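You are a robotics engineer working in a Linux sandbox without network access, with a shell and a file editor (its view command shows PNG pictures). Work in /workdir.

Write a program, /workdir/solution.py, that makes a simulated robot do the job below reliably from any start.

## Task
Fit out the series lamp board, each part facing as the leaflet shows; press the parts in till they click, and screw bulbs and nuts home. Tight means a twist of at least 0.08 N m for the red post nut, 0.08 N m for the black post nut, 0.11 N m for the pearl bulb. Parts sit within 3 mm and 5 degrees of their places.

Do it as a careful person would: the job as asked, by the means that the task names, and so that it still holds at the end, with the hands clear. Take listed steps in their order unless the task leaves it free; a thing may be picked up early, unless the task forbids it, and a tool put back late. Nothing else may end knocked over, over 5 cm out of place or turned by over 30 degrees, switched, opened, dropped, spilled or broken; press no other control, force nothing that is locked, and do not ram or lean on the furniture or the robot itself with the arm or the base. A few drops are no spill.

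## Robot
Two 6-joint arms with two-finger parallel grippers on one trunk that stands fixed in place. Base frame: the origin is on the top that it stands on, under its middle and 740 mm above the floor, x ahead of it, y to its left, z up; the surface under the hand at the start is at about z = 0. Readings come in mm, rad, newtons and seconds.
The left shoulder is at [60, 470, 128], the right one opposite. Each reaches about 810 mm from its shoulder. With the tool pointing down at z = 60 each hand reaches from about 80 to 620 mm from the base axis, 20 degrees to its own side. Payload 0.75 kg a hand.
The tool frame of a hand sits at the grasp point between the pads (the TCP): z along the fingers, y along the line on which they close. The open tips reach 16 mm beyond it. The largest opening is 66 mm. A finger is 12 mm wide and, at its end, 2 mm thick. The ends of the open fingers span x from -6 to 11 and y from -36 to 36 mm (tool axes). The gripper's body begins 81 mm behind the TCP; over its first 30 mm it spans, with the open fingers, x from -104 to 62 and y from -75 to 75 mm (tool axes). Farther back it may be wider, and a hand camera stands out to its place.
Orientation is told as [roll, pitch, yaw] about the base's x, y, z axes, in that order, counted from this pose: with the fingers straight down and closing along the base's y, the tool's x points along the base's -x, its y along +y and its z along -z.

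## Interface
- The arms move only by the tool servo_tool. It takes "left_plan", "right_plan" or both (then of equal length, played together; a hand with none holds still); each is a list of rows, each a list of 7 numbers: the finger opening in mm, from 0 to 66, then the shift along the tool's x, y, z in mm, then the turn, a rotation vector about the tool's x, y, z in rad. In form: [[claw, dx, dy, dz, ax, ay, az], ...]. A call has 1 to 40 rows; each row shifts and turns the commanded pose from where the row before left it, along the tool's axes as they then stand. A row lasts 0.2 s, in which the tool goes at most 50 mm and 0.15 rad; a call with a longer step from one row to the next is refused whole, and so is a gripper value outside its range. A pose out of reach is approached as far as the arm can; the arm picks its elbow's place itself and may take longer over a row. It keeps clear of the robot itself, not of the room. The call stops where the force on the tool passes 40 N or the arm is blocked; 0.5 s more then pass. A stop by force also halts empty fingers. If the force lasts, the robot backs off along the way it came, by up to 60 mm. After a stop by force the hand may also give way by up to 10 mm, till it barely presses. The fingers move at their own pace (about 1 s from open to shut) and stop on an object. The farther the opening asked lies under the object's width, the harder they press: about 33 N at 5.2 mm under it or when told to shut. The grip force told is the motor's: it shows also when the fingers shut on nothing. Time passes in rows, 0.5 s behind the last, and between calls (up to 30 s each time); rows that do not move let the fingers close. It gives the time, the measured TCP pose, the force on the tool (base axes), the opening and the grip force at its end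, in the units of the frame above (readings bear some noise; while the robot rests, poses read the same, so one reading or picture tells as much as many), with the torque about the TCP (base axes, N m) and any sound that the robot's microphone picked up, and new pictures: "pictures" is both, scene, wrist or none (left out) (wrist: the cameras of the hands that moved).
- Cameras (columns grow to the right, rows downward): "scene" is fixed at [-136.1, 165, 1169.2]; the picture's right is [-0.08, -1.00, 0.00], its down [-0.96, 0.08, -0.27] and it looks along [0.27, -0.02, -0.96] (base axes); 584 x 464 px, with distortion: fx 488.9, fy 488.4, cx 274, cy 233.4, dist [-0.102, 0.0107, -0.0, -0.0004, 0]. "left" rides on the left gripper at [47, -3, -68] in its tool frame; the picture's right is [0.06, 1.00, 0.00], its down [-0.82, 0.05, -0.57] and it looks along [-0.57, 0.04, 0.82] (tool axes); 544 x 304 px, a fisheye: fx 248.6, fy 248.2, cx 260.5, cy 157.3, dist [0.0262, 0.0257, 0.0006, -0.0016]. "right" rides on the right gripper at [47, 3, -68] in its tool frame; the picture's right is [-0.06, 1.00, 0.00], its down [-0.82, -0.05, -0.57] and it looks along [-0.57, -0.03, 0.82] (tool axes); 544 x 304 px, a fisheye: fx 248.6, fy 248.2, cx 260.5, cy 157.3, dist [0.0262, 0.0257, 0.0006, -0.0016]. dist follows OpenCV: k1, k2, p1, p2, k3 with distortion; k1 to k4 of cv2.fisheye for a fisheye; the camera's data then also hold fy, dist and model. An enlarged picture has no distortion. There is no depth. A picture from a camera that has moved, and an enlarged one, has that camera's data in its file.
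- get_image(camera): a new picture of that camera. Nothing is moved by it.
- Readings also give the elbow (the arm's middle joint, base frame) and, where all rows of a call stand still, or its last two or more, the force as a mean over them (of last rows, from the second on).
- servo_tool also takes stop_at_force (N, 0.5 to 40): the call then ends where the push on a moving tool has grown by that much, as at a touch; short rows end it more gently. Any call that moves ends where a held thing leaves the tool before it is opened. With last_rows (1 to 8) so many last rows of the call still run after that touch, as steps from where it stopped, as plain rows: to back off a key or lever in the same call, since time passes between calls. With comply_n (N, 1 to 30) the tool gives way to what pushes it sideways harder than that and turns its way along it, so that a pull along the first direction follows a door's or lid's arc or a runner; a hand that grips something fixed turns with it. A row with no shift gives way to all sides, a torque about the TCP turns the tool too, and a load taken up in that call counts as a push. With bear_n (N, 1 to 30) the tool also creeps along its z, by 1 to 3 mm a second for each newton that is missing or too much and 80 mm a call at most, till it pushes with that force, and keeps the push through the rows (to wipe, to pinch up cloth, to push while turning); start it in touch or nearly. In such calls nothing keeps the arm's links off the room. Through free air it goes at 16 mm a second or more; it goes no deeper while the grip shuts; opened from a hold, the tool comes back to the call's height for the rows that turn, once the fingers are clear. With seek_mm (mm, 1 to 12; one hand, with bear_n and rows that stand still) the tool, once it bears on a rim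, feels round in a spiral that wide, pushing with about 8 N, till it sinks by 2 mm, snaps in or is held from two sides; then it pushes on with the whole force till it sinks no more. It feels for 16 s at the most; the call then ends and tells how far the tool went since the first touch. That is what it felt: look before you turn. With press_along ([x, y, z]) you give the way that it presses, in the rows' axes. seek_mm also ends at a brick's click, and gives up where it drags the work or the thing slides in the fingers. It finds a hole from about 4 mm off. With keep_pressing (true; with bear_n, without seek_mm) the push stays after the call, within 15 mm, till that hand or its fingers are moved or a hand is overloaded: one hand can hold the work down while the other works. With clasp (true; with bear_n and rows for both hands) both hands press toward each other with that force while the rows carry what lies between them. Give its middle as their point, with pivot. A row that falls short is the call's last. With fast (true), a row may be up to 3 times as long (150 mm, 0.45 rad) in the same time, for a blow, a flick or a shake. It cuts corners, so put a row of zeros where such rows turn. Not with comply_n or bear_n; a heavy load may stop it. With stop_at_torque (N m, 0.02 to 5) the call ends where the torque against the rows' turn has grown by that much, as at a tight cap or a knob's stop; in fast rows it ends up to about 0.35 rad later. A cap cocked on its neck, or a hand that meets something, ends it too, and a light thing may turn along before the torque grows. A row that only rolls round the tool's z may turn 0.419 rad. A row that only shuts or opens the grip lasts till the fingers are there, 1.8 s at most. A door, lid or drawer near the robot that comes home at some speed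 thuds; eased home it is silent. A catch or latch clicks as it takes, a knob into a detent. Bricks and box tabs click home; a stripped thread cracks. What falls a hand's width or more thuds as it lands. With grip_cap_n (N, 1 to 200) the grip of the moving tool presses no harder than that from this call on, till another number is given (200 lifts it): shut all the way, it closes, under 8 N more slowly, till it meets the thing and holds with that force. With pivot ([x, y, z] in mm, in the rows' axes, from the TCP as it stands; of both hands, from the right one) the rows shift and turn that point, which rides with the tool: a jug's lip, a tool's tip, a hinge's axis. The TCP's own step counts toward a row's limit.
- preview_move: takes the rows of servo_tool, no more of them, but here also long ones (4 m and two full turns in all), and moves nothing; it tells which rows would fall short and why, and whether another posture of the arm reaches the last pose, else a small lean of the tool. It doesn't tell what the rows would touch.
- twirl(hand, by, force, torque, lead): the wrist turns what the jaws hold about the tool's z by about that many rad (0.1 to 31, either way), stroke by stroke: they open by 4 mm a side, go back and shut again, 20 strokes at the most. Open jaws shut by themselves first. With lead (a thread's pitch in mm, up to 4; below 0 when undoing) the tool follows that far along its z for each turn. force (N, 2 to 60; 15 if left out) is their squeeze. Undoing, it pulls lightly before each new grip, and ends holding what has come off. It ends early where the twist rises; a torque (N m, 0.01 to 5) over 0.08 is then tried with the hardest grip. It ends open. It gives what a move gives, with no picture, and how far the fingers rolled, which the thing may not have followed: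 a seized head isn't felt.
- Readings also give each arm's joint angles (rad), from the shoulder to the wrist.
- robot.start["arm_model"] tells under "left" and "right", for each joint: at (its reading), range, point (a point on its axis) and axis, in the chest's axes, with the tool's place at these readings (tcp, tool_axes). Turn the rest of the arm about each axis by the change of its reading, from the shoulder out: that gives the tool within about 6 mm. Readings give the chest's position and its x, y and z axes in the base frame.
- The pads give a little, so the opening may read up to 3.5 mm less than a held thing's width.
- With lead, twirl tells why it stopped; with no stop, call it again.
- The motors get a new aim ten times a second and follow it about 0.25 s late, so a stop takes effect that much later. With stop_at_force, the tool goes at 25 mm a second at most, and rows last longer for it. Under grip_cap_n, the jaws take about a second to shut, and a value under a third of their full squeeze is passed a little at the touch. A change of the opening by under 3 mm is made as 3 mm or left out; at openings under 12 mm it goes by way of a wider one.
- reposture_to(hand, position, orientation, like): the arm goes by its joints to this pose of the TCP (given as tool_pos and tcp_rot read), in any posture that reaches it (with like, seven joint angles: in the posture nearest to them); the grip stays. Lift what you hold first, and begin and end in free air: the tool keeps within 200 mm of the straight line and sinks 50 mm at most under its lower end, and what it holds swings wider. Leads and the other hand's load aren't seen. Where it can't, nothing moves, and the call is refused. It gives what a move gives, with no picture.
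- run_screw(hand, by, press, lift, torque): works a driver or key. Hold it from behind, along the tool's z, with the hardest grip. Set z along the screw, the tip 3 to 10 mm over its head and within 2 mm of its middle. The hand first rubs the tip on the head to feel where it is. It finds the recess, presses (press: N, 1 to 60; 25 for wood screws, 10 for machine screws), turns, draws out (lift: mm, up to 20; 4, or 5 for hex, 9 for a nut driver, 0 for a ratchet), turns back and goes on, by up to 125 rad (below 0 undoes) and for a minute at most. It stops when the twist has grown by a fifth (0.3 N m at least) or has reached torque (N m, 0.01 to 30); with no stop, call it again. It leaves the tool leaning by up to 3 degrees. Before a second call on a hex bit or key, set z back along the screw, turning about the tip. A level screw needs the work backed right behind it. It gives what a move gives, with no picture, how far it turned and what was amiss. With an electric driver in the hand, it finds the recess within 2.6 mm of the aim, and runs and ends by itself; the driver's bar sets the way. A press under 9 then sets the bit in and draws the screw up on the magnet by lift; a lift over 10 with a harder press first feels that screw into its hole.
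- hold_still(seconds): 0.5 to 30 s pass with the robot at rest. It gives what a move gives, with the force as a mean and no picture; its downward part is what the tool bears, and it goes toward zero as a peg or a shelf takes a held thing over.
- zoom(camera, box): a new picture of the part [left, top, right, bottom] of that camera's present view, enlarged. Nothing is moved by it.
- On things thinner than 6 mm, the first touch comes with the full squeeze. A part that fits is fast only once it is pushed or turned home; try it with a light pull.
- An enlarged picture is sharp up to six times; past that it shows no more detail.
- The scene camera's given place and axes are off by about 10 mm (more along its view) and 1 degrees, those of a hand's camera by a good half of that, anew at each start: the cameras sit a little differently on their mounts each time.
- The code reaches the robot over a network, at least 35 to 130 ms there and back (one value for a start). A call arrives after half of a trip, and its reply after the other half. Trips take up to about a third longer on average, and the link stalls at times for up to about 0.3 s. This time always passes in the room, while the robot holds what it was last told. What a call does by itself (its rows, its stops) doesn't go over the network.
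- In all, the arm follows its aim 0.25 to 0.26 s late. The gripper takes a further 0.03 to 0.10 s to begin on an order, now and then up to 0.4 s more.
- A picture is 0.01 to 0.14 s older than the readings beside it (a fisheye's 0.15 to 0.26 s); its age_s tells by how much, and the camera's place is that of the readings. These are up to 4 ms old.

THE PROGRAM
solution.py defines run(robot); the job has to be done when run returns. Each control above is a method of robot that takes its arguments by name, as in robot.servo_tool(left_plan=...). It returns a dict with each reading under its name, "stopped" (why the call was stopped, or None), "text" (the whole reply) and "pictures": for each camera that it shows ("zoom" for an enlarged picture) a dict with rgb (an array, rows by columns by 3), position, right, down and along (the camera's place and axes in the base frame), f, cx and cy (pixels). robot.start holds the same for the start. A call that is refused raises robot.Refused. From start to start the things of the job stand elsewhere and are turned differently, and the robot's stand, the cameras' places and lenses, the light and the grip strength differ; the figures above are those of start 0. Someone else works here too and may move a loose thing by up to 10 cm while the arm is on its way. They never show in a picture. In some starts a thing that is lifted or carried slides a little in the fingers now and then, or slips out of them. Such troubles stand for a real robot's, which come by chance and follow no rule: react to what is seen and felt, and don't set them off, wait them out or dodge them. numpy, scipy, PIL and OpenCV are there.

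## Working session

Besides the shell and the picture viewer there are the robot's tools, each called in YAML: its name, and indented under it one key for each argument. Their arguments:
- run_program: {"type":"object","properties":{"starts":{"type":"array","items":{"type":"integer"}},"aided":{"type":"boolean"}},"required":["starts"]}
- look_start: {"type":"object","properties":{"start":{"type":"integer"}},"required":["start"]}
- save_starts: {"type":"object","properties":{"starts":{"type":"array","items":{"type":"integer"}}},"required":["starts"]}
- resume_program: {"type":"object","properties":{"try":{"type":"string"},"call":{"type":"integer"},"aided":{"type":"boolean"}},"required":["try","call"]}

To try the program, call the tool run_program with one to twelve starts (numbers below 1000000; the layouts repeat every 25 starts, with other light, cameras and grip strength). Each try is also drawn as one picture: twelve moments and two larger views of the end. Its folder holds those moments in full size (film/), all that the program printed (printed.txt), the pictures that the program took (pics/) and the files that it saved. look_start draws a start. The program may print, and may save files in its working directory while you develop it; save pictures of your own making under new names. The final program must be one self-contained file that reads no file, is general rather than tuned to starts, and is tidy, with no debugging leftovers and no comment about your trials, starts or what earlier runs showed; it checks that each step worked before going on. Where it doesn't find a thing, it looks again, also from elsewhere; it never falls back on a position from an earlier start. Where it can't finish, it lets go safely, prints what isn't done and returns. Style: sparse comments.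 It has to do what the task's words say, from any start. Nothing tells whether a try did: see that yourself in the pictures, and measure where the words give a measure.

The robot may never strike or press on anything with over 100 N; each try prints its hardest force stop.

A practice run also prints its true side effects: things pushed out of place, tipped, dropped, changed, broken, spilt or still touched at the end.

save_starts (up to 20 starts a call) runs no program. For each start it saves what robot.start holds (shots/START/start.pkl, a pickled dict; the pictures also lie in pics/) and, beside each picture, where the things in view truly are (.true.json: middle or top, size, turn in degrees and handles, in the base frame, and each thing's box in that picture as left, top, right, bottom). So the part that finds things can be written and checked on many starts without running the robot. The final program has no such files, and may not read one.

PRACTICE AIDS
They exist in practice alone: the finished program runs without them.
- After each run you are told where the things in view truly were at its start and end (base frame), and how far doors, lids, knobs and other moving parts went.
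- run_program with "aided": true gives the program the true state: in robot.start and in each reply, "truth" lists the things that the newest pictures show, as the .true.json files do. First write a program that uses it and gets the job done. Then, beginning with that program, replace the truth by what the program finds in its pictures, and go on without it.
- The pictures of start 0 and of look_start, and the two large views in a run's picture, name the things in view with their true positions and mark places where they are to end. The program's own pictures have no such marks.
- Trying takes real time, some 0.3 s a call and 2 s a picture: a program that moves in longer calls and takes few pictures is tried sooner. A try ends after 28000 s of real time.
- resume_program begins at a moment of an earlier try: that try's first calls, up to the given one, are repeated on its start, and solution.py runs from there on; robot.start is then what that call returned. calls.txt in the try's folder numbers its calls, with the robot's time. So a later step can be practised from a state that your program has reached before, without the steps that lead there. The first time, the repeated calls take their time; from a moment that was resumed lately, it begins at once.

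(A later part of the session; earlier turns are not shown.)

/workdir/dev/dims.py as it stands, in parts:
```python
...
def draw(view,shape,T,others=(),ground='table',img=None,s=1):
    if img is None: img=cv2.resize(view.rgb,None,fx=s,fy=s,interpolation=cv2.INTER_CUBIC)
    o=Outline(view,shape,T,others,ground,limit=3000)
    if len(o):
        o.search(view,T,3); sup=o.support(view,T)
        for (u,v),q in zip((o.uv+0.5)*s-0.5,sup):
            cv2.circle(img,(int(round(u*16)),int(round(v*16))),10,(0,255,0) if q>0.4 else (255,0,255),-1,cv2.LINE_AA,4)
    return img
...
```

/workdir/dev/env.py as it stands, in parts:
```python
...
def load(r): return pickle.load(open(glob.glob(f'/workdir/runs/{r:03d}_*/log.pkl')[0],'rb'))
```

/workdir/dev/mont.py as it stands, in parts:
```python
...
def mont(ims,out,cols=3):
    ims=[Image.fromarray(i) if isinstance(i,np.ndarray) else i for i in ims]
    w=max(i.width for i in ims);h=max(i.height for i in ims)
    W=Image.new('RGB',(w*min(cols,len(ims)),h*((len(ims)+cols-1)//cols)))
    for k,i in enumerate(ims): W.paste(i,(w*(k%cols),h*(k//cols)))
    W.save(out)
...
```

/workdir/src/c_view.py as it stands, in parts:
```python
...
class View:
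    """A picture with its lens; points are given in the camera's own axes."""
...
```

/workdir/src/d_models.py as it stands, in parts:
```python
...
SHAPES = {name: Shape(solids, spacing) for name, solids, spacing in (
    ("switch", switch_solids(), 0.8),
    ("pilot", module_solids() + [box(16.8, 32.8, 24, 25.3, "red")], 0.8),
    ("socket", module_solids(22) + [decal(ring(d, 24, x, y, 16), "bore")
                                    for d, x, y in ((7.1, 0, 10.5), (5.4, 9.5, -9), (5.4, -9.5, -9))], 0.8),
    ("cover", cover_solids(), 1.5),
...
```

```bash
cd /workdir && cat dev/common.py dev/e7.py dev/hooks.py dev/env.py dev/mont.py dev/dims.py truthlist.py; cat runs/010_start3/dbg.txt | cut -c1-420 | head -120
```

```text
def calib(a,B):
    v=a.look(apply(a.tool,[[0,-45,0],[0,45,0]])); sh,T=a.fingers()
    f=find_pose(v,sh,T,np.array([4,4,4,.005,.005,.005]),50,about=(3,0,16)); dbg('fingers',f.score,deg(untwist(inv(T)@f.T)))
    a.calibration.add(None,np.eye(4),f,(3,0,16),[.3,.15,.3,.01,.005,.005])
    s=a.chain.sign; y=B[1,3]
    for k,(p,yaw) in enumerate([((270,y-s*90,170),0),((330,y-s*40,130),-s*1.0),((200,y-s*40,120),s*2.2)]):
        a.follow(a.sweep(upright(p,yaw)),rest=2)
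        v=a.look(); about=apply(inv(B)@a.tool,[0,0,0])*[1,1,0]+[0,0,TOP]; T=inv(a.camera)@B
        f=find_pose(v,BOARD,T,np.array([20,20,15,.05,.05,.05]),50,[a.fingers()],about=about)
        dbg('board',f.score,deg(untwist(inv(pose(about))@inv(T)@f.T@pose(about))))
        a.calibration.add(a.q,B,f,about,[.25,.25,.25,.0015,.0015,.0015])
SPEC=dict(switch=(40,14.5,28,37,11),pilot=(40,14.5,26,37,11),socket=(40,14.5,24,37,11),cover=(58,2.5,9,48,12),voltmeter=(50.4,14,26,37,11),ammeter=(48,14,26,37,11),
 fuse=(35.4,17,29,50,10),knob=(26,3,18,48,10),bulb=(45,45,75,56,20)); SPEC['red nut']=SPEC['black nut']=(16.6,4,17,53,12)
def corners(kind,P,grow=8):
    p=SHAPES[kind].points; lo,hi=p.min(0)-[grow,grow,0],p.max(0)+[grow,grow,0]
    return apply(P,[[x,y,z] for x in(lo[0],hi[0]) for y in(lo[1],hi[1]) for z in(lo[2],hi[2])])
def seepart(a,kind,P,reach_mm,spread,tag,ground='table',others=()):
    v=a.look(corners(kind,P,reach_mm)); cam=a.camera; T=inv(cam)@P; about=(0,0,SPEC[kind][2]*.7)
    f=find_pose(v,SHAPES[kind],T,np.array(spread),reach_mm*v.f[0]/norm(T[:3,3]),[a.fingers()]+[(s,inv(cam)@t) for s,t in others],ground,about)
    n=keep(tag,v,kind=kind,T=f.T,T0=T,cam=cam,op=a.opening,mount=a.calibration.mount()); dbg(' ',tag,n,kind,f.score,deg(untwist(inv(P)@cam@f.T)))
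    return cam@f.T
def pick(a,kind,P,turnby):
    w,tip,h,_,_=SPEC[kind]; G=upright((0,0,tip+16),turnby); a.claw=min(66,w+18)
    T=P@G; a.follow(a.sweep(shift(z=150-T[2,3])@T)); a.move(shift(z=h-tip+30)@T,rest=2)
    P=seepart(a,kind,P,8,[5,5,2,.005,.005,.1],'far'); P=flat(*P[:2,3],yaw_of(P),P[2,3])
    a.move(shift(z=h-tip+3 if kind!='bulb' else 15)@P@G,step=15,rest=2)
    P=seepart(a,kind,P,4,[2,2,1,.005,.005,.05],'near'); P=flat(*P[:2,3],yaw_of(P),P[2,3])
    a.move(shift(z=2)@P@G,step=8); dbg('  settle',a.settle(P@G,0.8,0.8))
    r=a.grip(0); H=inv(a.tool)@P; dbg('  grip',a.opening,r[a.side+'_grasp_force'])
    a.move(shift(z=40)@a.tool,step=15,rest=2)
    H=inv(a.tool)@seepart(a,kind,a.tool@H,4,[2,2,2,.03,.03,.03],'held') if 0 else H
    Q=seepart(a,kind,a.tool@H,4,[2,2,2,.03,.03,.03],'held'); H=inv(a.tool)@Q
    dbg('  H',deg(untwist(H@G)),a.opening)
    a.move(shift(z=160-a.tool[2,3])@a.tool)
    return H
def seeboard(a,B,at,held,fitted):
    v=a.look(apply(pose(at),[[x,y,0] for x in(-55,55) for y in(-55,55)])); cam=a.camera; T=inv(cam)@B; about=apply(inv(B),at)
    oth=[a.fingers()]+[(SHAPES[k],T@S) for k,S in fitted]+([(SHAPES[held[0]],inv(a.calibration.mount())@held[1])] if held else [])
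    f=find_pose(v,BOARD,T,np.array([2,2,2,.006,.006,.01]),20,oth,about=about)
    n=keep('board',v,T=f.T,cam=cam); dbg('  board',n,f.score,f.count,deg(untwist(inv(pose(about))@inv(T)@f.T@pose(about))))
    if f.score>0.4: a.calibration.add(a.q,B,f,about,[.25,.25,.25,.0015,.0015,.0015])
    return a.camera@f.T
def said(r): return ' | '.join(l for l in r['text'].split('\n') if not l.startswith(('left_','right_','chest')))
def run(robot):
    try:
        r=np.radians; B=flat(271,71,-np.pi/2); L,R=A=[Arm(robot,'left'),Arm(robot,'right')]
        for a in A:
            s=a.chain.sign; a.move(upright((270,-s*200,220),0)); calib(a,B); a.follow(a.sweep(upright((270,-s*330,180),0)))
        fitted=[]
        for a,b,kind,P,turnby,slot in ((L,R,'switch',flat(363,322,r(-17)),0,(-107,-62)),(L,R,'fuse',flat(143,339,r(130)),-np.pi/2,(-135,4)),(R,L,'ammeter',flat(183,-248,r(-120)),np.pi/2,(138,63)),(R,L,'knob',flat(269,-243,r(79)),-0.3,(20,4))):
            dbg(kind,a.reply['clock']); s=a.chain.sign
            H=pick(a,kind,P,turnby)
            a.follow(a.sweep(upright((270,50-s*40,250),0.5)))
            b.follow(b.sweep(upright((270,50+s*130,235),-s*np.pi/2)@twist([0,0,0,0,-.95,0])),rest=2)
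            keep('side',b.look(corners(kind,a.tool@H,6)),kind=kind,T=inv(b.camera)@a.tool@H)
            b.follow(b.sweep(upright((270,s*330,180),0)))
            S=flat(*slot,0,SPEC[kind][3]); depth=SPEC[kind][4]; at=apply(B@S,[0,0,depth])
            a.follow(a.sweep(shift(z=depth+70)@B@S@inv(H))); a.move(shift(z=depth+15)@B@S@inv(H),step=20,rest=2)
            Bl=seeboard(a,B,at,(kind,H),fitted)
            Q=seepart(a,kind,a.tool@H,3,[1,1,1,.02,.02,.02],'held','wood',[(BOARD,Bl)]); H=inv(a.tool)@Q
            T=shift(z=depth+2.5)@Bl@S@inv(H); a.move(T,step=6); dbg('  settle',a.settle(T,0.5,1.0,point=H[:3,3]))
            def off(): return deg(untwist(inv(Bl@S)@a.tool@H))
            rep=a.call([[0,0,0,0,0,0,0]]*10,bear_n=8); dbg('  bear',off(),a.force,said(rep))
            if off()[2]>depth-2.5:
                rep=a.call([[0,0,0,0,0,0,0]]*2,bear_n=20,seek_mm=3); dbg('  seek',off(),a.force,said(rep))
            rep=a.call([[0,0,0,0,0,0,0]]*10,bear_n=26); dbg('  bear',off(),a.force,said(rep))
            Bl=seeboard(a,B,at,(kind,H),fitted)
            Q=seepart(a,kind,a.tool@H,3,[1,1,2,.03,.03,.03],'in','wood',[(BOARD,Bl)]); dbg('  in',deg(untwist(inv(Bl@S)@Q)))
            rep=a.grip(SPEC[kind][0]+12); dbg('  open',off(),a.force); a.slack[:]=0
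            a.move(shift(z=35)@a.tool,step=12,rest=2)
            Bl=seeboard(a,B,at,None,fitted+[(kind,S)])
            Q=seepart(a,kind,Bl@S,3,[1,1,2,.03,.03,.03],'done','wood',[(BOARD,Bl)]); fitted.append((kind,S))
            a.move(shift(z=170-a.tool[2,3])@a.tool); a.follow(a.sweep(upright((270,-s*330,180),0)))
    finally: dump()
import pickle as _pk, time as _tm
LOG=[]; _OUT=[]; _T0=_tm.time()
def dbg(*a):
    with np.printoptions(suppress=True,precision=2,linewidth=200): _OUT.append(' '.join(f'{v:.2f}' if isinstance(v,float) else str(v) for v in a))
def deg(v): return np.asarray(v)*[1,1,1,57.3,57.3,57.3]
_vi=View.__init__
def _vi2(self,pic): _vi(self,pic); self.pic=pic
View.__init__=_vi2
def keep(tag,view,**kw): LOG.append(dict(tag=tag,pic=view.pic,**kw)); return len(LOG)-1
def dump():
    _pk.dump(LOG,open('log.pkl','wb')); open('dbg.txt','w').write('\n'.join(_OUT)+'\n'); print('real',round(_tm.time()-_T0))
import glob,pickle,sys,json,time
for f in sorted(glob.glob('/workdir/src/[a-y]_*.py')): exec(compile(open(f).read(),f,'exec'))
exec(open('/workdir/dev/dims.py').read()); exec(open('/workdir/dev/mont.py').read().split("if __name__")[0])
np.set_printoptions(suppress=True,linewidth=160,precision=2)
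def load(r): return pickle.load(open(glob.glob(f'/workdir/runs/{r:03d}_*/log.pkl')[0],'rb'))
import sys,pickle,numpy as np
from PIL import Image
def mont(ims,out,cols=3):
    ims=[Image.fromarray(i) if isinstance(i,np.ndarray) else i for i in ims]
    w=max(i.width for i in ims);h=max(i.height for i in ims)
    W=Image.new('RGB',(w*min(cols,len(ims)),h*((len(ims)+cols-1)//cols)))
    for k,i in enumerate(ims): W.paste(i,(w*(k%cols),h*(k//cols)))
    W.save(out)
if __name__=='__main__':
    L=pickle.load(open(sys.argv[1],'rb'))
    idx=eval(sys.argv[2])
    mont([L[i]['pic']['rgb'] for i in idx],'/workdir/pics/m.png',int(sys.argv[3]) if len(sys.argv)>3 else 3)
import numpy as np
D=dict(top=48,px=-135,pp=28,p3x=-12,py=-62,pw=19.6,pl=34.6,p3w=41.6,lx=110,ly=-62,lw=110.2,ll=40.2,
 vx=68,ax=138,my=63,vd=42.5,aw=38.6,hx=-140,hp=70,hy=63,hd=52,hz=55.6,htd=38,hid=26.6,htz=76,
 fx=-135,fp=75,fy=4,fw=53.7,fl=25.7,fz=59.7,fsw=34.6,fsl=12.6,kx=20,ky=4,kd=6,kz=56,ktd=3.6,ktz=58,dr=19,dd=2.4,rx=85,bx=140,ry=4,rd=21,rz=53,sd=6,sz=63,std=4,stz=65,da0=0,da=0.698)
def board(D,sp=2.0):
    g=type('o',(),D); t=g.top
    S=[box(360,200,0,t,'wood',lines=[1],uprights=False)]
    S+=[decal(rect(g.pw,g.pl,t,g.px+i*g.pp,g.py),'pit') for i in range(4)]+[decal(rect(g.p3w,g.pl,t,g.p3x,g.py),'pit')]
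    S+=[decal(rect(g.lw,g.ll,t,g.lx,g.ly),'cream'),decal(ring(g.vd,t,g.vx,g.my),'pit'),decal(rect(g.aw,g.aw,t,g.ax,g.my),'pit')]
    for i in range(3):
        x=g.hx+i*g.hp
        S+=[drum(g.hd,t,g.hz,'cream',x,g.hy),drum(g.htd,g.hz,g.htz,'cream',x,g.hy,lines=[1]),decal(ring(g.hid,g.htz,x,g.hy),'well')]
    for i in range(2):
        x=g.fx+i*g.fp
        S+=[box(g.fw,g.fl,t,g.fz,'white',x,g.fy),decal(rect(g.fsw,g.fsl,g.fz,x,g.fy),'pit')]
    S+=[Solid([ring(g.kd,t,g.kx,g.ky,12),ring(g.kd,g.kz,g.kx,g.ky,12),ring(g.ktd,g.ktz,g.kx,g.ky,12)],'steel',lines=[2])]
    S+=[decal(ring(g.dd,t,g.kx+g.dr*np.sin(g.da0+i*g.da),g.ky+g.dr*np.cos(g.da0+i*g.da),10),'white') for i in range(4)]
    for x,c in ((g.rx,'red'),(g.bx,'black')):
        S+=[drum(g.rd,t,g.rz,c,x,g.ry),Solid([ring(g.sd,g.rz,x,g.ry,12),ring(g.sd,g.sz,x,g.ry,12),ring(g.std,g.stz,x,g.ry,12)],'brass',lines=[0,2])]
    return Shape(S,sp)
def draw(view,shape,T,others=(),ground='table',img=None,s=1):
    if img is None: img=cv2.resize(view.rgb,None,fx=s,fy=s,interpolation=cv2.INTER_CUBIC)
    o=Outline(view,shape,T,others,ground,limit=3000)
    if len(o):
        o.search(view,T,3); sup=o.support(view,T)
        for (u,v),q in zip((o.uv+0.5)*s-0.5,sup):
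            cv2.circle(img,(int(round(u*16)),int(round(v*16))),10,(0,255,0) if q>0.4 else (255,0,255),-1,cv2.LINE_AA,4)
    return img
def bundle(views,Ts,build,D,free,others=None,ground='table',reaches=(6,4,3,3),sig=1.0,verbose=True):
    D=dict(D); D0=dict(D); Ts=list(Ts); n=len(free); others=others or [()]*len(views)
    for reach in reaches:
        sh=build(D); e0=sh.edges
        dE=[]
        for k in free:
            h=0.002 if k.startswith('da') or k.startswith('ang') else 0.02
            D2=dict(D); D2[k]+=h; dE.append((build(D2).edges-e0)/h)
        steps=np.array([0.05]*3+[0.001]*3); Ls=[]
        for i,(v,T) in enumerate(zip(views,Ts)):
            o=Outline(v,sh,T,others[i],ground,limit=1500); o.search(v,T,reach)
            Jp=np.stack([o.moved(v,T@twist(d)) for d in np.diag(steps)],1)/steps
            ei=sh.edge[o.index]; fr=sh.part[o.index]
            Jd=np.stack([((v.project(apply(T,o.points+0.01*(d[ei,:3]*(1-fr)+d[ei,3:6]*fr)))-o.uv)*o.normal).sum(1)/0.01 for d in dE],1)
            Ls.append((o,np.c_[Jd,Jp]))
        x=np.zeros(n+6*len(views))
        for blur in np.geomspace(reach/2,0.8,8):
            H=np.eye(len(x))*1e-6; b=np.zeros(len(x)); rr=[]
            H[:n,:n]+=np.eye(n)/sig**2; b[:n]-=(np.array([D[k]-D0[k] for k in free])+x[:n])/sig**2
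            for i,(o,J) in enumerate(Ls):
                ix=np.r_[np.arange(n),n+6*i+np.arange(6)]
                r,w=o.misfit(J@x[ix],blur); H[np.ix_(ix,ix)]+=(J.T*w)@J; b[ix]+=J.T@(w*r); rr.append(np.sqrt((w*r*r).sum()/w.sum()))
            x+=np.linalg.solve(H,b)
        for j,k in enumerate(free): D[k]+=x[j]
        Ts=[T@twist(x[n+6*i:n+6*i+6]) for i,T in enumerate(Ts)]
    sd=np.sqrt(np.diag(np.linalg.inv(H)))
    if verbose: print(' '.join(f'{k}={D[k]:.2f}'+('?' if sd[j]>0.15 else '') for j,k in enumerate(free))); print('rms',np.round(rr,2))
    return D,Ts
def fingers_p(D,op):
    g=type('o',(),D); S=[]
    for s in (1,-1):
        def sec(x0,x1,y0,y1,z):
            return rect(x1-x0,y1-y0,z,(x0+x1)/2,s*(op/2+(y0+y1)/2))
        S.append(Solid([sec(g.bx0,g.bx1,g.by0,g.by1,-30),sec(g.tx0,g.tx1,g.ty0,g.ty1,g.tz)],'finger',lines=[1]))
    return Shape(S,0.7)
def ns(D): return type('o',(),D)
MOD=dict(pw=19,pl=34,z1=10,fw=26,fl=46,z2=12,bw=22,bl=40,z3=21,tw=20,tl=38,z4=24)
def module(g,dw=0):
    return [box(g.pw+dw,g.pl,0,g.z1,'black'),box(g.fw+dw,g.fl,g.z1,g.z2,'white'),
            Solid([rect(g.bw+dw,g.bl,g.z2),rect(g.bw+dw,g.bl,g.z3),rect(g.tw+dw,g.tl,g.z4)],'white')]
def slope(P,za,zb,l): 
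    P=P.copy(); P[:,2]+=(za+zb)/2+P[:,1]*(zb-za)/l; return P
def m_switch(D):
    g=ns(D)
    return Shape(module(g)+[Solid([rect(g.rw,g.rl,g.z4-1),slope(rect(g.rw,g.rl,0),g.za,g.zb,g.rl)],'white',lines=[1]),
       Solid([slope(rect(g.mw,g.ml,-.1,0,g.my),g.za,g.zb,g.rl),slope(rect(g.mw,g.ml,g.mh,0,g.my),g.za,g.zb,g.rl)],'red')],0.6)
def m_pilot(D):
    g=ns(D); return Shape(module(g)+[box(g.rw,g.rl,g.z4,g.zt,'red')],0.6)
def m_three(D):
    g=ns(D); return Shape(module(g,22)+[decal(ring(g.d1,g.z4,0,g.y1,16),'bore')]+[decal(ring(g.d2,g.z4,s*g.x2,g.y2,16),'bore') for s in(1,-1)],0.6)
def m_fuse(D):
    g=ns(D); return Shape([box(g.pw,g.pl,0,g.z1,'brass'),box(g.fw,g.fl,g.z1,g.z2,'white'),box(g.bw,g.bl,g.z2,g.z3,'white')],0.6)
def m_volt(D):
    g=ns(D); return Shape([drum(g.pd,0,g.z1,'black'),Solid([ring(g.d,g.z1),ring(g.d,g.z2),ring(g.td,g.z3)],'black'),decal(ring(g.dd,g.z3,n=40),'cream'),box(g.bw,g.bl,g.z3,g.z4,'black',0,g.by)],0.6)
def m_amm(D):
    g=ns(D); return Shape([box(g.pd,g.pd,0,g.z1,'black'),box(g.d,g.d,g.z1,g.z3,'black'),decal(rect(g.dd,g.dd,g.z3),'cream'),box(g.bw,g.bl,g.z3,g.z4,'black',0,g.by)],0.6)
def m_knob(D):
    g=ns(D); return Shape([Solid([ring(g.d,0),ring(g.d,g.z1),ring(g.td,g.z2)],'black'),decal(rect(g.mw,g.ml,g.z2,0,g.my),'white')],0.5)
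def m_nut(D,c='black'):
    g=ns(D); return Shape([drum(g.d,0,g.z,c),decal(ring(g.hd,g.z,n=16),'bore')],0.4)
def m_cover(D):
    g=ns(D); xs=[-92]+[v for i in range(4) for v in (g.x0+28*i-g.ww/2,g.x0+28*i+g.ww/2)]+[g.x0+123-g.ww/2-11,g.x0+123+g.ww/2+11,92]
    S=[box(184,(g.l-g.wl)/2,g.z1,g.z2,'teal',0,s*(g.l+g.wl)/4) for s in(1,-1)]
    S+=[box(b-a,g.wl,g.z1,g.z2,'teal',(a+b)/2) for a,b in zip(xs[::2],xs[1::2])]
    S+=[box(184,g.rw,0,g.z1,'teal',0,s*(g.l-g.rw)/2) for s in(1,-1)]
    return Shape(S,1.5)
def m_bulb(D):
    g=ns(D); a=np.radians(np.linspace(-42,86,11))
    return Shape([Solid([ring(g.d0,0),ring(g.bd,g.z0),ring(g.bd,g.z1)],'steel',lines=[0,1]),Solid([ring(g.nd,g.z1),ring(g.nd2,g.z2)],'white',lines=[0]),
        Solid([ring(2*g.r*np.cos(t),g.zc+g.r*np.sin(t)) for t in a],'white',lines=range(1,11))],0.8)
PD=dict(switch=(m_switch,dict(MOD,rw=16,rl=32,za=24.5,zb=27.5,mw=8,ml=4,my=11,mh=.4)),pilot=(m_pilot,dict(MOD,rw=16,rl=32,zt=26)),
 three=(m_three,dict(MOD,d1=7,y1=10,d2=5,x2=9.5,y2=-8)),fuse=(m_fuse,dict(pw=34,pl=12,z1=10,fw=46,fl=18,z2=15,bw=36,bl=12,z3=29)),
 volt=(m_volt,dict(pd=42,z1=10,d=50,z2=24,td=47,z3=25,dd=43,bw=26,bl=8,by=-11,z4=26)),amm=(m_amm,dict(pd=38,z1=10,d=48,z3=25,dd=42,bw=26,bl=8,by=-11,z4=26)),
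 knob=(m_knob,dict(d=26,z1=14,td=23,z2=18,mw=2,ml=9,my=7)),nut=(m_nut,dict(d=16.5,z=17,hd=6)),cover=(m_cover,dict(x0=-67,ww=23,l=58,wl=41,z1=2,z2=9,rw=4)),
 bulb=(m_bulb,dict(d0=22,z0=2,bd=26,z1=22,nd=26,nd2=33,z2=38,r=22.5,zc=52.5)))
import json,pickle,numpy as np
for s in range(20):
    d=pickle.load(open(f'shots/{s}/start.pkl','rb'))
    T=json.load(open(f'shots/{s}/pics/000_scene.true.json'))['things']
    b=[t for t in T if 'board' in t['name']]
    print(s,len(T),b[0]['centre'],b[0]['yaw'],'cam',d['pictures']['scene']['position'],d['pictures']['scene']['f'],'L',d['left_tool_pos'],'R',d['right_tool_pos'], d['chest position'])
import collections
A=collections.defaultdict(list)
for s in range(20):
    T=json.load(open(f'shots/{s}/pics/000_scene.true.json'))['things']
    for t in T: A[t['name']].append(t['centre']+t['size']+[t['tilt']])
for k,v in A.items():
    v=np.array(v); print(k,len(v),v.min(0),v.max(0))
      follow l 6 0.40 [ 3.59  1.5  -0.03 -4.29  4.06  1.74] [-0.7  0.3 -0.5]
fingers 0.90 [ 1.47 -3.03 -2.43  0.16  0.2   0.3 ]
      follow l 5 0.70 [ 2.31  0.93 -2.87 -4.5   1.34  1.11] [ 0.3 -0.4  0.5]
board 0.83 [-1.24  1.76 -1.26  0.01  0.51  2.11]
      follow l 12 1.60 [-2.27 -1.7   1.22  2.83 -3.39 -1.9 ] [ 0.59 -0.01  0.41]
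board 0.80 [-0.65 -0.49  0.62  0.08 -0.08  0.05]
      follow l 29 -1.20 [ 4.46 10.17 -3.15 -7.65 -2.02  2.98] [ 0.2  -1.27 -3.04]
board 0.81 [-1.5  -1.28 -0.19  0.13  0.27 -0.01]
      follow l 20 -2.80 [-11.95   8.93   0.99  17.3    1.35  -9.46] [-0.23 -0.34 -2.52]
      follow r 11 0.10 [ 4.95  6.49  2.98 -7.01  2.81  1.22] [-0.6 -0.3 -3.1]
fingers 0.82 [ 2.25  2.18 -5.34 -0.08  0.03 -0.06]
      follow r 8 3.20 [ -1.68   4.63  -7.31 -11.12   5.23  -0.  ] [ 3.  -0.8 -0.1]
board 0.70 [10.15  7.96 -3.8   1.7  -3.11  1.46]
      follow r 11 1.60 [ -0.32  27.43 -45.32  -4.14  25.72  -3.03] [ 0.73 -0.68 -2.73]
board 0.73 [ 3.34 -2.06 -6.29 -0.47 -0.85 -0.08]
      follow r 29 -1.10 [ 2.15 -3.63 -5.76 -9.28  2.64  5.67] [0.9  0.52 3.59]
board 0.66 [-2.03  0.77  1.26  0.54 -0.15 -0.1 ]
      follow r 20 -5.60 [-32.81  15.54   2.9   26.23 -12.72 -45.58] [ 3.94 -1.09 -4.54]
switch 18.70
      follow l 5 1.80 [ -1.83 -12.24   6.18   0.77   2.49   0.45] [-2.08  1.52  2.34]
      follow l 5 0.30 [-1.85  0.61 -8.09 -0.41  0.02 -7.33] [ 2.79 -0.56  1.91]
  far 0 switch 0.78 [ 0.37 -1.51  0.96 -0.21 -0.14  0.68]
      follow l 4 0.10 [ 2.22 -2.18  0.92 -1.33  1.2  -4.42] [-0.6  -0.3   0.51]
  near 1 switch 0.80 [ 0.22  0.11 -0.12 -0.31 -0.15  0.04]
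      follow l 3 0.10 [-3.75 -0.63  0.86  5.72  2.65 -4.21] [-0.56  0.66  0.01]
      follow l 2 0.00 [-2.42  4.    0.63  1.75  2.25 -3.48] [-0.73  0.94 -1.5 ]
      follow l 2 -0.00 [-0.04  5.49 -1.11 -4.1   0.2   7.51] [ 0.17  0.65 -1.6 ]
      follow l 2 -0.00 [-0.28  1.86  3.22 -0.54 -7.01  2.1 ] [ 0.07  0.16 -1.4 ]
      follow l 2 -0.00 [ 2.1   4.73 -1.33  1.52 -1.85  1.22] [-0.02 -1.05 -1.29]
  settle [0.02 1.05 1.29]
  grip 38.80 33.00
      follow l 5 -0.20 [-0.09  3.65  0.87  0.82  2.47 -0.92] [-0.95  0.33 -1.46]
  held 2 switch 0.68 [ 0.37 -0.96 -0.12 -0.52  0.09 -0.36]
  H [ 0.07  0.34 -0.79  0.4  -0.01  0.17] 38.80
      follow l 5 -0.30 [ 0.45 -3.31  4.36  0.24 -1.14 -1.24] [-1.04  0.28 -0.15]
      follow l 9 1.90 [  5.9    0.97  -8.16 -15.47   6.45   4.54] [0.45 0.21 2.02]
      follow r 20 1.60 [  3.68  -7.04   3.95 -18.09  -7.65  14.29] [-0.28 -1.47 -0.21]
      follow r 21 -1.70 [-10.81  -2.32   6.94  12.38 -11.72 -14.54] [ 0.57  0.06 -1.46]
      follow l 19 -2.10 [ 2.59  9.57  0.85  0.39 -7.41  3.33] [-0.17 -1.72 -3.38]
      follow l 5 0.10 [ 2.16 -7.71 -4.29 -2.11  7.53  3.35] [-0.21 -0.27  3.68]
  board 4 0.83 417 [ 0.5   0.53 -0.25  0.39 -0.04  0.02]
  held 5 switch 0.66 [-0.05 -0.05 -0.12 -0.11  0.13 -0.08]
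      follow l 4 0.10 [-4.93 -0.5  -0.19 -0.74 -0.72 -7.74] [1.64 0.6  0.21]
      follow l 2 -0.00 [-5.41  0.28 -0.01  0.04 -0.3  -2.42] [ 1.57  0.77 -0.09]
      follow l 2 -0.00 [-0.58  1.78  1.56 -0.6  -4.63  1.79] [ 0.38 -0.14 -0.98]
  settle [-0.41  0.17  0.98]
  bear [-0.27  0.92  5.52  0.48 -0.31 -0.  ] [-1.1  2.7 12.3] clock: 78.8 | left joints allow a turn about the tool's z of: [2.618, -3.316]
  bear [ 0.22  1.42 -0.26  0.74 -0.82  0.01] [-0.4  5.3 28.3] clock: 81.4 | left joints allow a turn about the tool's z of: [2.618, -3.316] | heard: snap
  board 6 0.66 676 [ 0.05  0.75  0.03  0.13 -0.07  0.05]
  in 7 switch 0.71 [-0.37 -0.37  0.38 -1.2   0.96 -0.19]
  in [ 0.18  0.17 -0.09 -0.22  0.23 -0.16]
  open [ 0.57  6.53  0.3   1.69 -1.01 -0.03] [ 2.3  7.8 21.2]
      follow l 5 -0.20 [ 8.46 44.29 11.6  11.97 -4.93  5.46] [ -6.49   1.65 -17.62]
  board 8 0.80 539 [ 0.11  0.07  0.22  0.17 -0.09 -0.02]
  done 9 switch 0.77 [ 0.27  0.1   0.41 -0.42 -0.66  0.62]
      follow l 4 -0.30 [-2.64  0.69  4.18  4.74 -3.65 -6.03] [-0.24  0.28 -1.47]
      follow l 15 -1.60 [-10.22   1.09   3.01  20.09  -5.95 -12.46] [-0.33 -1.44 -1.14]
fuse 90.10
      follow l 8 -2.00 [-1.28 -0.65  2.4  -8.05  3.   -0.9 ] [ 0.82  1.99 -0.6 ]
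      follow l 5 0.30 [  5.26 -12.58  -0.66  -3.36   4.61   9.44] [-0.17 -0.08  2.12]
  far 10 fuse 0.80 [ 0.56  2.21 -0.85 -0.6  -0.05  0.26]
      follow l 5 0.20 [ -1.42 -66.93 -54.33  -2.42 114.88  -5.04] [ 1.36 -0.39 24.2 ]
  near 11 fuse 0.73 [ 0.22 -0.13 -0.94 -0.57 -0.05 -0.01]
      follow l 6 0.30 [   0.52 -112.26  -80.84   -1.92  186.95   -3.77] [ 1.09 -0.35 37.44]
      follow l 2 0.30 [   0.47 -119.92  -83.69   -1.84  197.49   -3.95] [ 0.99 -0.15 39.24]
      follow l 2 0.30 [   0.67 -120.29  -83.09   -1.84  197.27   -3.75] [ 0.89 -0.06 39.14]
      follow l 2 0.30 [   0.44 -118.68  -83.27   -1.45  197.81   -4.16] [ 0.78  0.04 38.94]
      follow l 2 0.30 [  -2.64 -114.63  -85.99    1.64  201.12   -5.51] [ 0.78  0.04 38.94]
  settle [ -0.78  -0.04 -38.94]
  grip 0.00 25.60
      follow l 5 -0.20 [-5.53  6.36  5.63  3.22 -5.84 -8.31] [-0.16  0.64 -2.59]
  held 12 fuse 0.20 [ 4.2   2.48 -1.92 -1.43 -1.49  0.66]
  H [ 3.86  3.73 40.81 -1.78 -1.36 -0.85] 0.00
      follow l 3 -0.10 [ 0.74  7.34 -3.85  2.71  2.99  5.39] [-0.25 -0.82  0.03]
      follow l 9 5.70 [ -5.76 -16.88   3.32   0.99  -5.11  -0.24] [1.25 2.54 6.3 ]
      follow r 20 1.70 [-0.16 -0.82  2.43 -8.96 -1.71  1.77] [ 0.36 -1.07 -1.51]
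      follow r 23 -1.70 [-6.82 -0.78  3.75  8.66 -2.65 -6.28] [-0.36 -0.24 -0.91]
      follow l 32 -1.90 [ -1.4   12.77 -10.37   1.16  10.04   0.43] [ 0.99 -0.89 -1.2 ]
      follow l 5 0.00 [-2.1  -8.83  0.07  3.05  0.27 -1.17] [-0.08  0.32  2.91]
  board 14 0.72 457 [-0.12 -1.19 -0.61  0.04 -0.07  0.01]
  held 15 fuse 0.17 [-1.51  2.39 -0.59  3.82  0.65 -0.11]
      follow l 4 0.20 [-2.63  4.48 -4.21  6.16  4.54 -7.82] [ 0.   -0.48 -0.29]
      follow l 2 -0.00 [-1.19  3.97 -3.06 -3.77  2.    6.44] [ 1.2   0.32 -0.5 ]
      follow l 2 -0.00 [ 3.85  4.75 -2.3   0.75 -2.12 -1.79] [-0.39 -1.79 -0.98]
      follow l 2 -0.00 [ 0.65  3.3  -0.9  -0.08 -2.38 -1.36] [ 0.33 -0.72 -0.89]
      follow l 2 -0.00 [-0.59  2.83  0.09  1.59 -1.64 -1.11] [ 0.13 -0.32 -0.99]
  settle [0.02 0.33 1.  ]
  bear [ -0.12   0.03 -10.94   0.9   -1.19  -0.38] [ 0.8 -1.5  5. ] clock: 133.7 | left joints allow a turn about the tool's z of: [0.698, -5.236]
  bear [  0.45   0.66 -48.5    1.47  -1.85  -0.14] [-3.   6.4 34.7] clock: 136.3 | left joints allow a turn about the tool's z of: [0.698, -5.236]
  board 16 0.49 536 [ 0.04 -0.   -0.34 -0.1  -0.02  0.07]
  in 17 fuse 0.00 [ 0. -0.  0.  0.  0.  0.]
  in [  0.42  -0.07 -48.26   1.69  -1.99  -0.25]
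  open [ 14.53   1.61 -46.75   2.55  -3.91  -0.57] [-1.4 -7.  20.3]
      follow l 5 -0.10 [-8.3  46.96 23.5  -9.67  7.95 -3.29] [ -3.32  10.96 -22.46]
  board 18 0.77 458 [-0.19 -0.16 -0.05 -0.09 -0.12  0.02]
  done 19 fuse 0.30 [-2.73 -0.67 -0.87 -1.34 -0.12  0.06]
      follow l 4 -0.20 [-1.79  6.32 -7.97  0.42  3.73 -6.73] [ 1.42 -0.9   0.2 ]
      follow l 28 -1.80 [-8.19 -0.17  2.38  3.21  2.16  2.08] [-0.09  1.78 -0.67]
ammeter 116.20
      follow r 7 0.20 [ 0.96 -2.27 -0.29 -6.22  1.06 -3.16] [ 0.75 -0.61  0.64]
      follow r 5 0.40 [ 1.72 -0.48  3.49 -2.13  0.45  7.66] [-0.69 -1.14 -0.77]
  far 20 ammeter 0.34 [ 3.7   3.32 -2.05 -0.39 -0.11 -0.23]
      follow r 4 0.10 [-2.32 -1.41 -1.47  4.46  1.84 -0.29] [0.06 0.35 0.69]
  near 21 ammeter 0.34 [-0.21  0.11  1.59 -0.2  -0.23 -0.11]
      follow r 3 0.10 [-2.67  1.93 -3.33  4.99  3.59 -8.05] [0.14 0.43 0.28]
      follow r 2 0.00 [ 1.8  -0.17 -1.45 -1.74  0.43 -1.73] [0.08 0.54 0.36]
  settle [-0.08 -0.54 -0.36]
  grip 46.90 32.50
      follow r 5 -0.30 [ 0.23  7.34  3.44  0.81 -2.14 -5.73] [-0.76 -1.01 -2.65]
  held 22 ammeter 0.39 [-2.73 -0.3   0.71  0.44 -0.96  0.03]
  H [ 0.03  2.85 -0.91  0.84 -0.63  0.32] 46.90
      follow r 5 -0.40 [ 0.54  2.36 -1.31 -1.17  0.62 -0.85] [ 0.23  0.22 -0.19]
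      follow r 11 5.80 [  4.91 -21.34  70.5   -5.17 -30.88   4.47] [-1.54  0.49 -7.46]
      follow l 17 0.20 [ 2.13 -9.16  4.29 -4.31 -5.38  2.09] [-1.04  0.85  0.93]
      follow l 17 -0.10 [-2.9   5.92 -2.88  5.62 -0.42 -9.02] [ 0.73 -0.92 -0.66]
      follow r 6 -1.00 [ -8.6  -13.    -9.09  11.85   4.28  -9.6 ] [ 1.97 -0.24  8.97]
      follow r 6 0.10 [ -0.07 -10.22   6.63  -0.64  -7.96   1.7 ] [0.19 0.01 2.92]
  board 24 0.52 100 [ 0.2   0.03 -0.02  0.02  0.13 -0.08]
  held 25 ammeter 0.35 [-0.14 -0.43  0.23 -0.1   0.07  0.03]
      follow r 4 0.00 [ 4.02  2.77 -3.53  1.34  0.84  4.19] [-1.43  1.81 -0.29]
```

```bash
cd /workdir && python3 dev/mont.py runs/010_start3/log.pkl "[3,23,33]" && ls -la pics/m.png && ls shots/3 shots/3/pics
```

```text
-rw-r--r-- 1 agent agent 951295 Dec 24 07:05 pics/m.png
shots/3:
pics
start.pkl

shots/3/pics:
000_left.json
000_left.png
000_left.true.json
000_right.json
000_right.png
000_right.true.json
000_scene.json
000_scene.png
000_scene.true.json
```

View /workdir/pics/m.png

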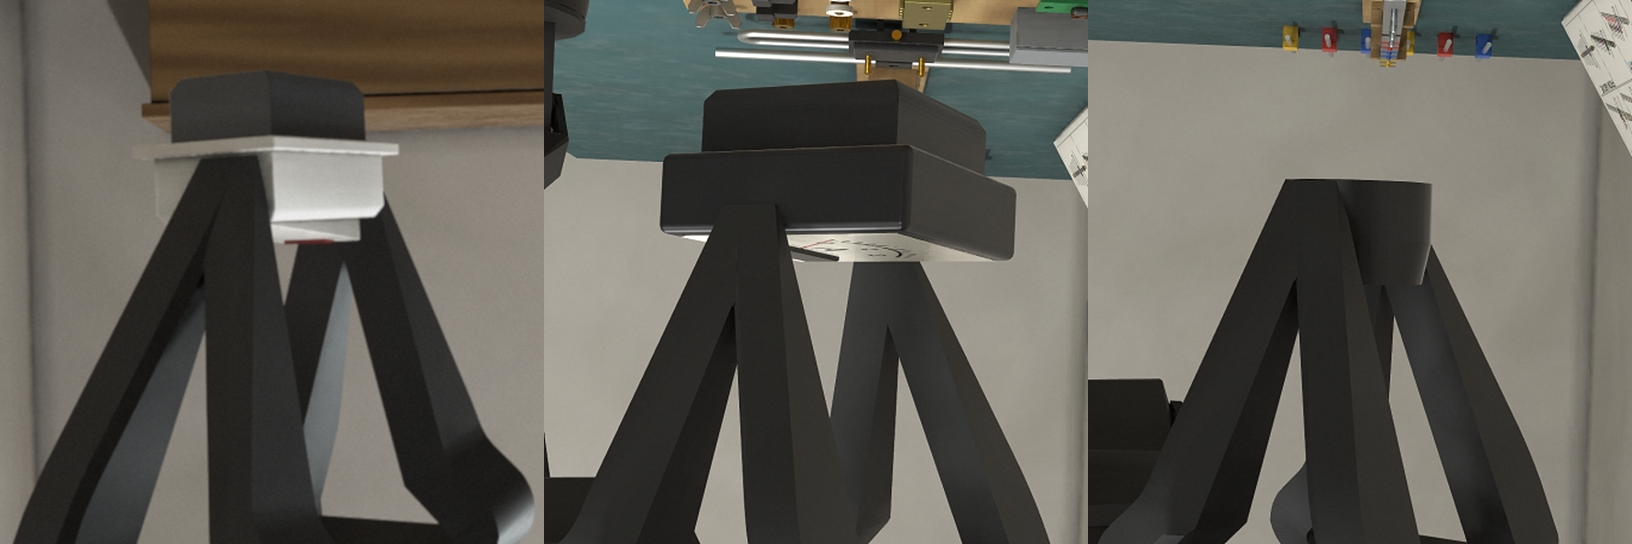

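```bash
cd /workdir && tail -n +121 runs/010_start3/dbg.txt | cut -c1-900
```

```text
      follow r 2 -0.00 [ 4.96  2.94 -3.15 -0.12  0.11  2.02] [-1.56  1.93 -0.48]
      follow r 2 -0.00 [ 3.68  2.49 -2.1   2.81 -0.88  2.93] [-1.55  1.83 -0.56]
      follow r 2 -0.00 [ 4.38  2.72 -2.57  1.42 -0.41  4.99] [-1.6   1.89 -0.54]
      follow r 2 -0.00 [ 3.3   1.16 -0.04  3.99 -3.27  1.26] [-1.6   1.82 -0.52]
  settle [ 1.66 -1.93  0.5 ]
  bear [-1.95 -1.47 10.09  0.16  1.34  0.09] [-0.9 11.  11.6] clock: 184.7 | right joints allow a turn about the tool's z of: [2.094, -3.84]
  seek [-2.65 -1.4   7.26  1.86  3.24  0.08] [-3.1 -5.6 -3.8] clock: 192.2 | right joints allow a turn about the tool's z of: [2.094, -3.84] | the right tool went since the first touch: [-0.6, 0.0, -2.3] | heard: snap | stopped in row 2 (right hand): it sank and bears again, or is held from two sides; the commanded pose is now the measured one
  bear [-2.89 -0.43  6.07  2.53  4.04 -0.06] [-6.1 -9.9 29.1] clock: 194.8 | right joints allow a turn about the tool's z of: [2.094, -3.84]
  board 26 0.44 60 [ 0.26  0.17 -0.25 -0.08  0.03  0.08]
  in 27 ammeter 0.33 [ 1.78 -0.66 -0.15 -2.28 -3.23  0.12]
  in [-1.74 -1.55  5.95  0.24  0.83 -0.08]
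  open [-8.37  0.68  3.41  2.98  5.1  -0.27] [-5.5 -5.7 17.4]
      follow r 5 -0.10 [ -1.51  35.82  16.68  -4.75 -11.63   0.99] [ -0.59  -3.95 -22.03]
  board 28 0.43 115 [ 0.18 -0.27  0.06  0.35  0.16 -0.02]
  done 29 ammeter 0.55 [-0.1   0.05 -1.05 -2.02  0.35  0.09]
      follow r 4 -0.10 [-0.72  5.17  1.32 -1.37  0.04  0.43] [ 0.48 -0.42 -2.86]
      follow r 9 -4.70 [-12.87  -3.47   9.99   7.85 -12.04 -14.17] [ 0.72 -1.52 -2.1 ]
knob 202.40
      follow r 11 1.30 [ 0.57 -3.37 -0.22 -4.61  4.31  0.49] [-0.06 -1.12  1.06]
      follow r 5 0.40 [ 1.44 -4.63 -2.3   0.13  0.82  2.55] [0.29 1.02 1.97]
  far 30 knob 0.53 [-2.22  0.19 -8.19  0.48  0.72 -1.69]
      follow r 5 0.20 [-1.24  2.73 -3.63  5.15  5.6  -3.35] [-0.27  0.32  0.02]
  near 31 knob 0.48 [-0.28 -0.88  1.73  0.46  0.89 -0.12]
      follow r 3 0.10 [-1.91 -4.08  3.59 -0.56 -5.45 -0.15] [ 0.54 -0.39  0.43]
      follow r 2 0.00 [-0.37  1.08 -1.68  1.64  3.   -1.21] [-0.11  0.06  0.04]
  settle [ 0.11 -0.06 -0.04]
  grip 23.20 32.80
      follow r 5 -0.30 [-0.31  8.71 -0.62  0.76  0.89 -1.53] [-0.42 -0.43 -2.43]
  held 32 knob 0.74 [0.27 1.32 0.63 0.98 1.11 1.04]
  H [-0.48 -0.01 -1.68 -0.54  1.54 -1.18] 23.20
      follow r 5 -0.50 [-4.71 -5.44  8.12 -2.53 -4.34 -6.81] [ 0.4  -2.41 -0.76]
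      follow r 9 4.70 [ -5.62 -76.19 118.23  -7.51 -67.07 -11.92] [ 2.99 -3.62  7.66]
      follow l 17 0.10 [ 1.45 -5.65  2.98 -2.51 -0.32 -7.86] [-1.33  0.54  0.43]
      follow l 17 -0.10 [-4.28  4.73 -4.21  6.82  3.73 -4.61] [ 0.32 -0.52  0.04]
      follow r 22 1.00 [ 0.35 28.47  0.    0.84  3.42  2.09] [ -0.45  -0.3  -15.72]
      follow r 4 -0.10 [  0.26 -23.11  23.27  -1.86   3.32  -2.71] [-1.37 -3.92  5.96]
  board 34 0.73 449 [-2.05  1.18  5.44  0.26  0.14  0.02]
  held 35 knob 0.72 [ 0.33  0.03  0.13 -0.37  0.3   0.45]
      follow r 4 0.10 [ -3.37  10.22 -38.55  -0.02  17.22  -7.29] [2.97 2.31 5.7 ]
      follow r 2 -0.00 [ -3.11   7.91 -14.38   0.21   4.35  -8.35] [ 2.14  0.72 -0.19]
      follow r 2 -0.00 [ -0.11   9.73 -10.06  -0.45   7.51   0.01] [ 0.13 -0.11 -2.48]
      follow r 2 0.00 [ -0.02  -2.72  23.35  -2.21 -16.75   1.05] [ 0.08 -1.07 -5.43]
      follow r 2 -0.00 [  0.26   7.55 -15.97  -2.04  13.36  -3.65] [ 0.23 -0.11  0.52]
  settle [-0.24  0.2  -0.53]
  bear [ 0.2   0.25 13.12  0.03 -0.19  0.21] [ 7.3 17.3  2.2] clock: 240.1 | right hand out of reach, approached as far as the arm can: row 1 (row 1: joint 6 at its end (1 is at the shoulder); short by 0.0 mm and 0.0 rad) | right joints allow a turn about the tool's z of: [0.0, -6.109]
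  seek [-0.51  0.25 16.05  0.02  0.12  0.32] [ 2.9  7.8 -1.4] clock: 252.7 | right hand out of reach, approached as far as the arm can: row 1, 2 (row 1: joint 6 at its end (1 is at the shoulder); short by 0.0 mm and 0.0 rad) | right joints allow a turn about the tool's z of: [0.0, -6.109]
  bear [-0.61  0.24 16.15  0.05  0.22  0.25] [ 2.6  7.6 -0.3] clock: 253.5 | right hand out of reach, approached as far as the arm can: row 1 (row 1: joint 6 at its end (1 is at the shoulder); short by 0.0 mm and 0.0 rad) | right joints allow a turn about the tool's z of: [0.0, -6.109]
  board 36 0.65 514 [-0.69  0.06  2.55  0.18 -0.15  0.  ]
  in 37 knob 0.70 [ 0.08  0.07  0.04 -0.11  0.11  0.09]
  in [-1.2  -0.16 15.84  0.13  0.4   0.31]
  open [-1.18  0.49 16.43  0.08  0.35  0.24] [-3.  -6.3 -3.4]
      follow r 5 0.00 [ -0.38  19.61 -37.49  -1.72  14.98   5.53] [ 1.24  1.59 -0.2 ]
  board 38 0.68 636 [-1.6   0.61  1.91  0.06 -0.08  0.15]
  done 39 knob 0.28 [ 1.32  0.76 -5.12  2.35 -5.44  1.42]
      follow r 3 -0.20 [  -1.8    11.97  130.17    2.19 -131.47   -1.12] [  5.19  11.22 -43.91]
      follow r 18 -6.50 [-8.42 15.92  2.17  9.91 14.04 -1.34] [-2.03 -1.57 -4.57]
```

```bash
cd /workdir && cat > dev/t11.py <<'E'
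exec(open('/workdir/dev/env.py').read())
L=load(10)
ims=[]
for i in (20,21,22,27,29,31):
    e=L[i]; v=View(e['pic'])
    ims.append(draw(v,SHAPES[e['kind']],e['T']))
mont(ims,'pics/m.png',3)
E
python3 dev/t11.py
```

```text
(no output)
```

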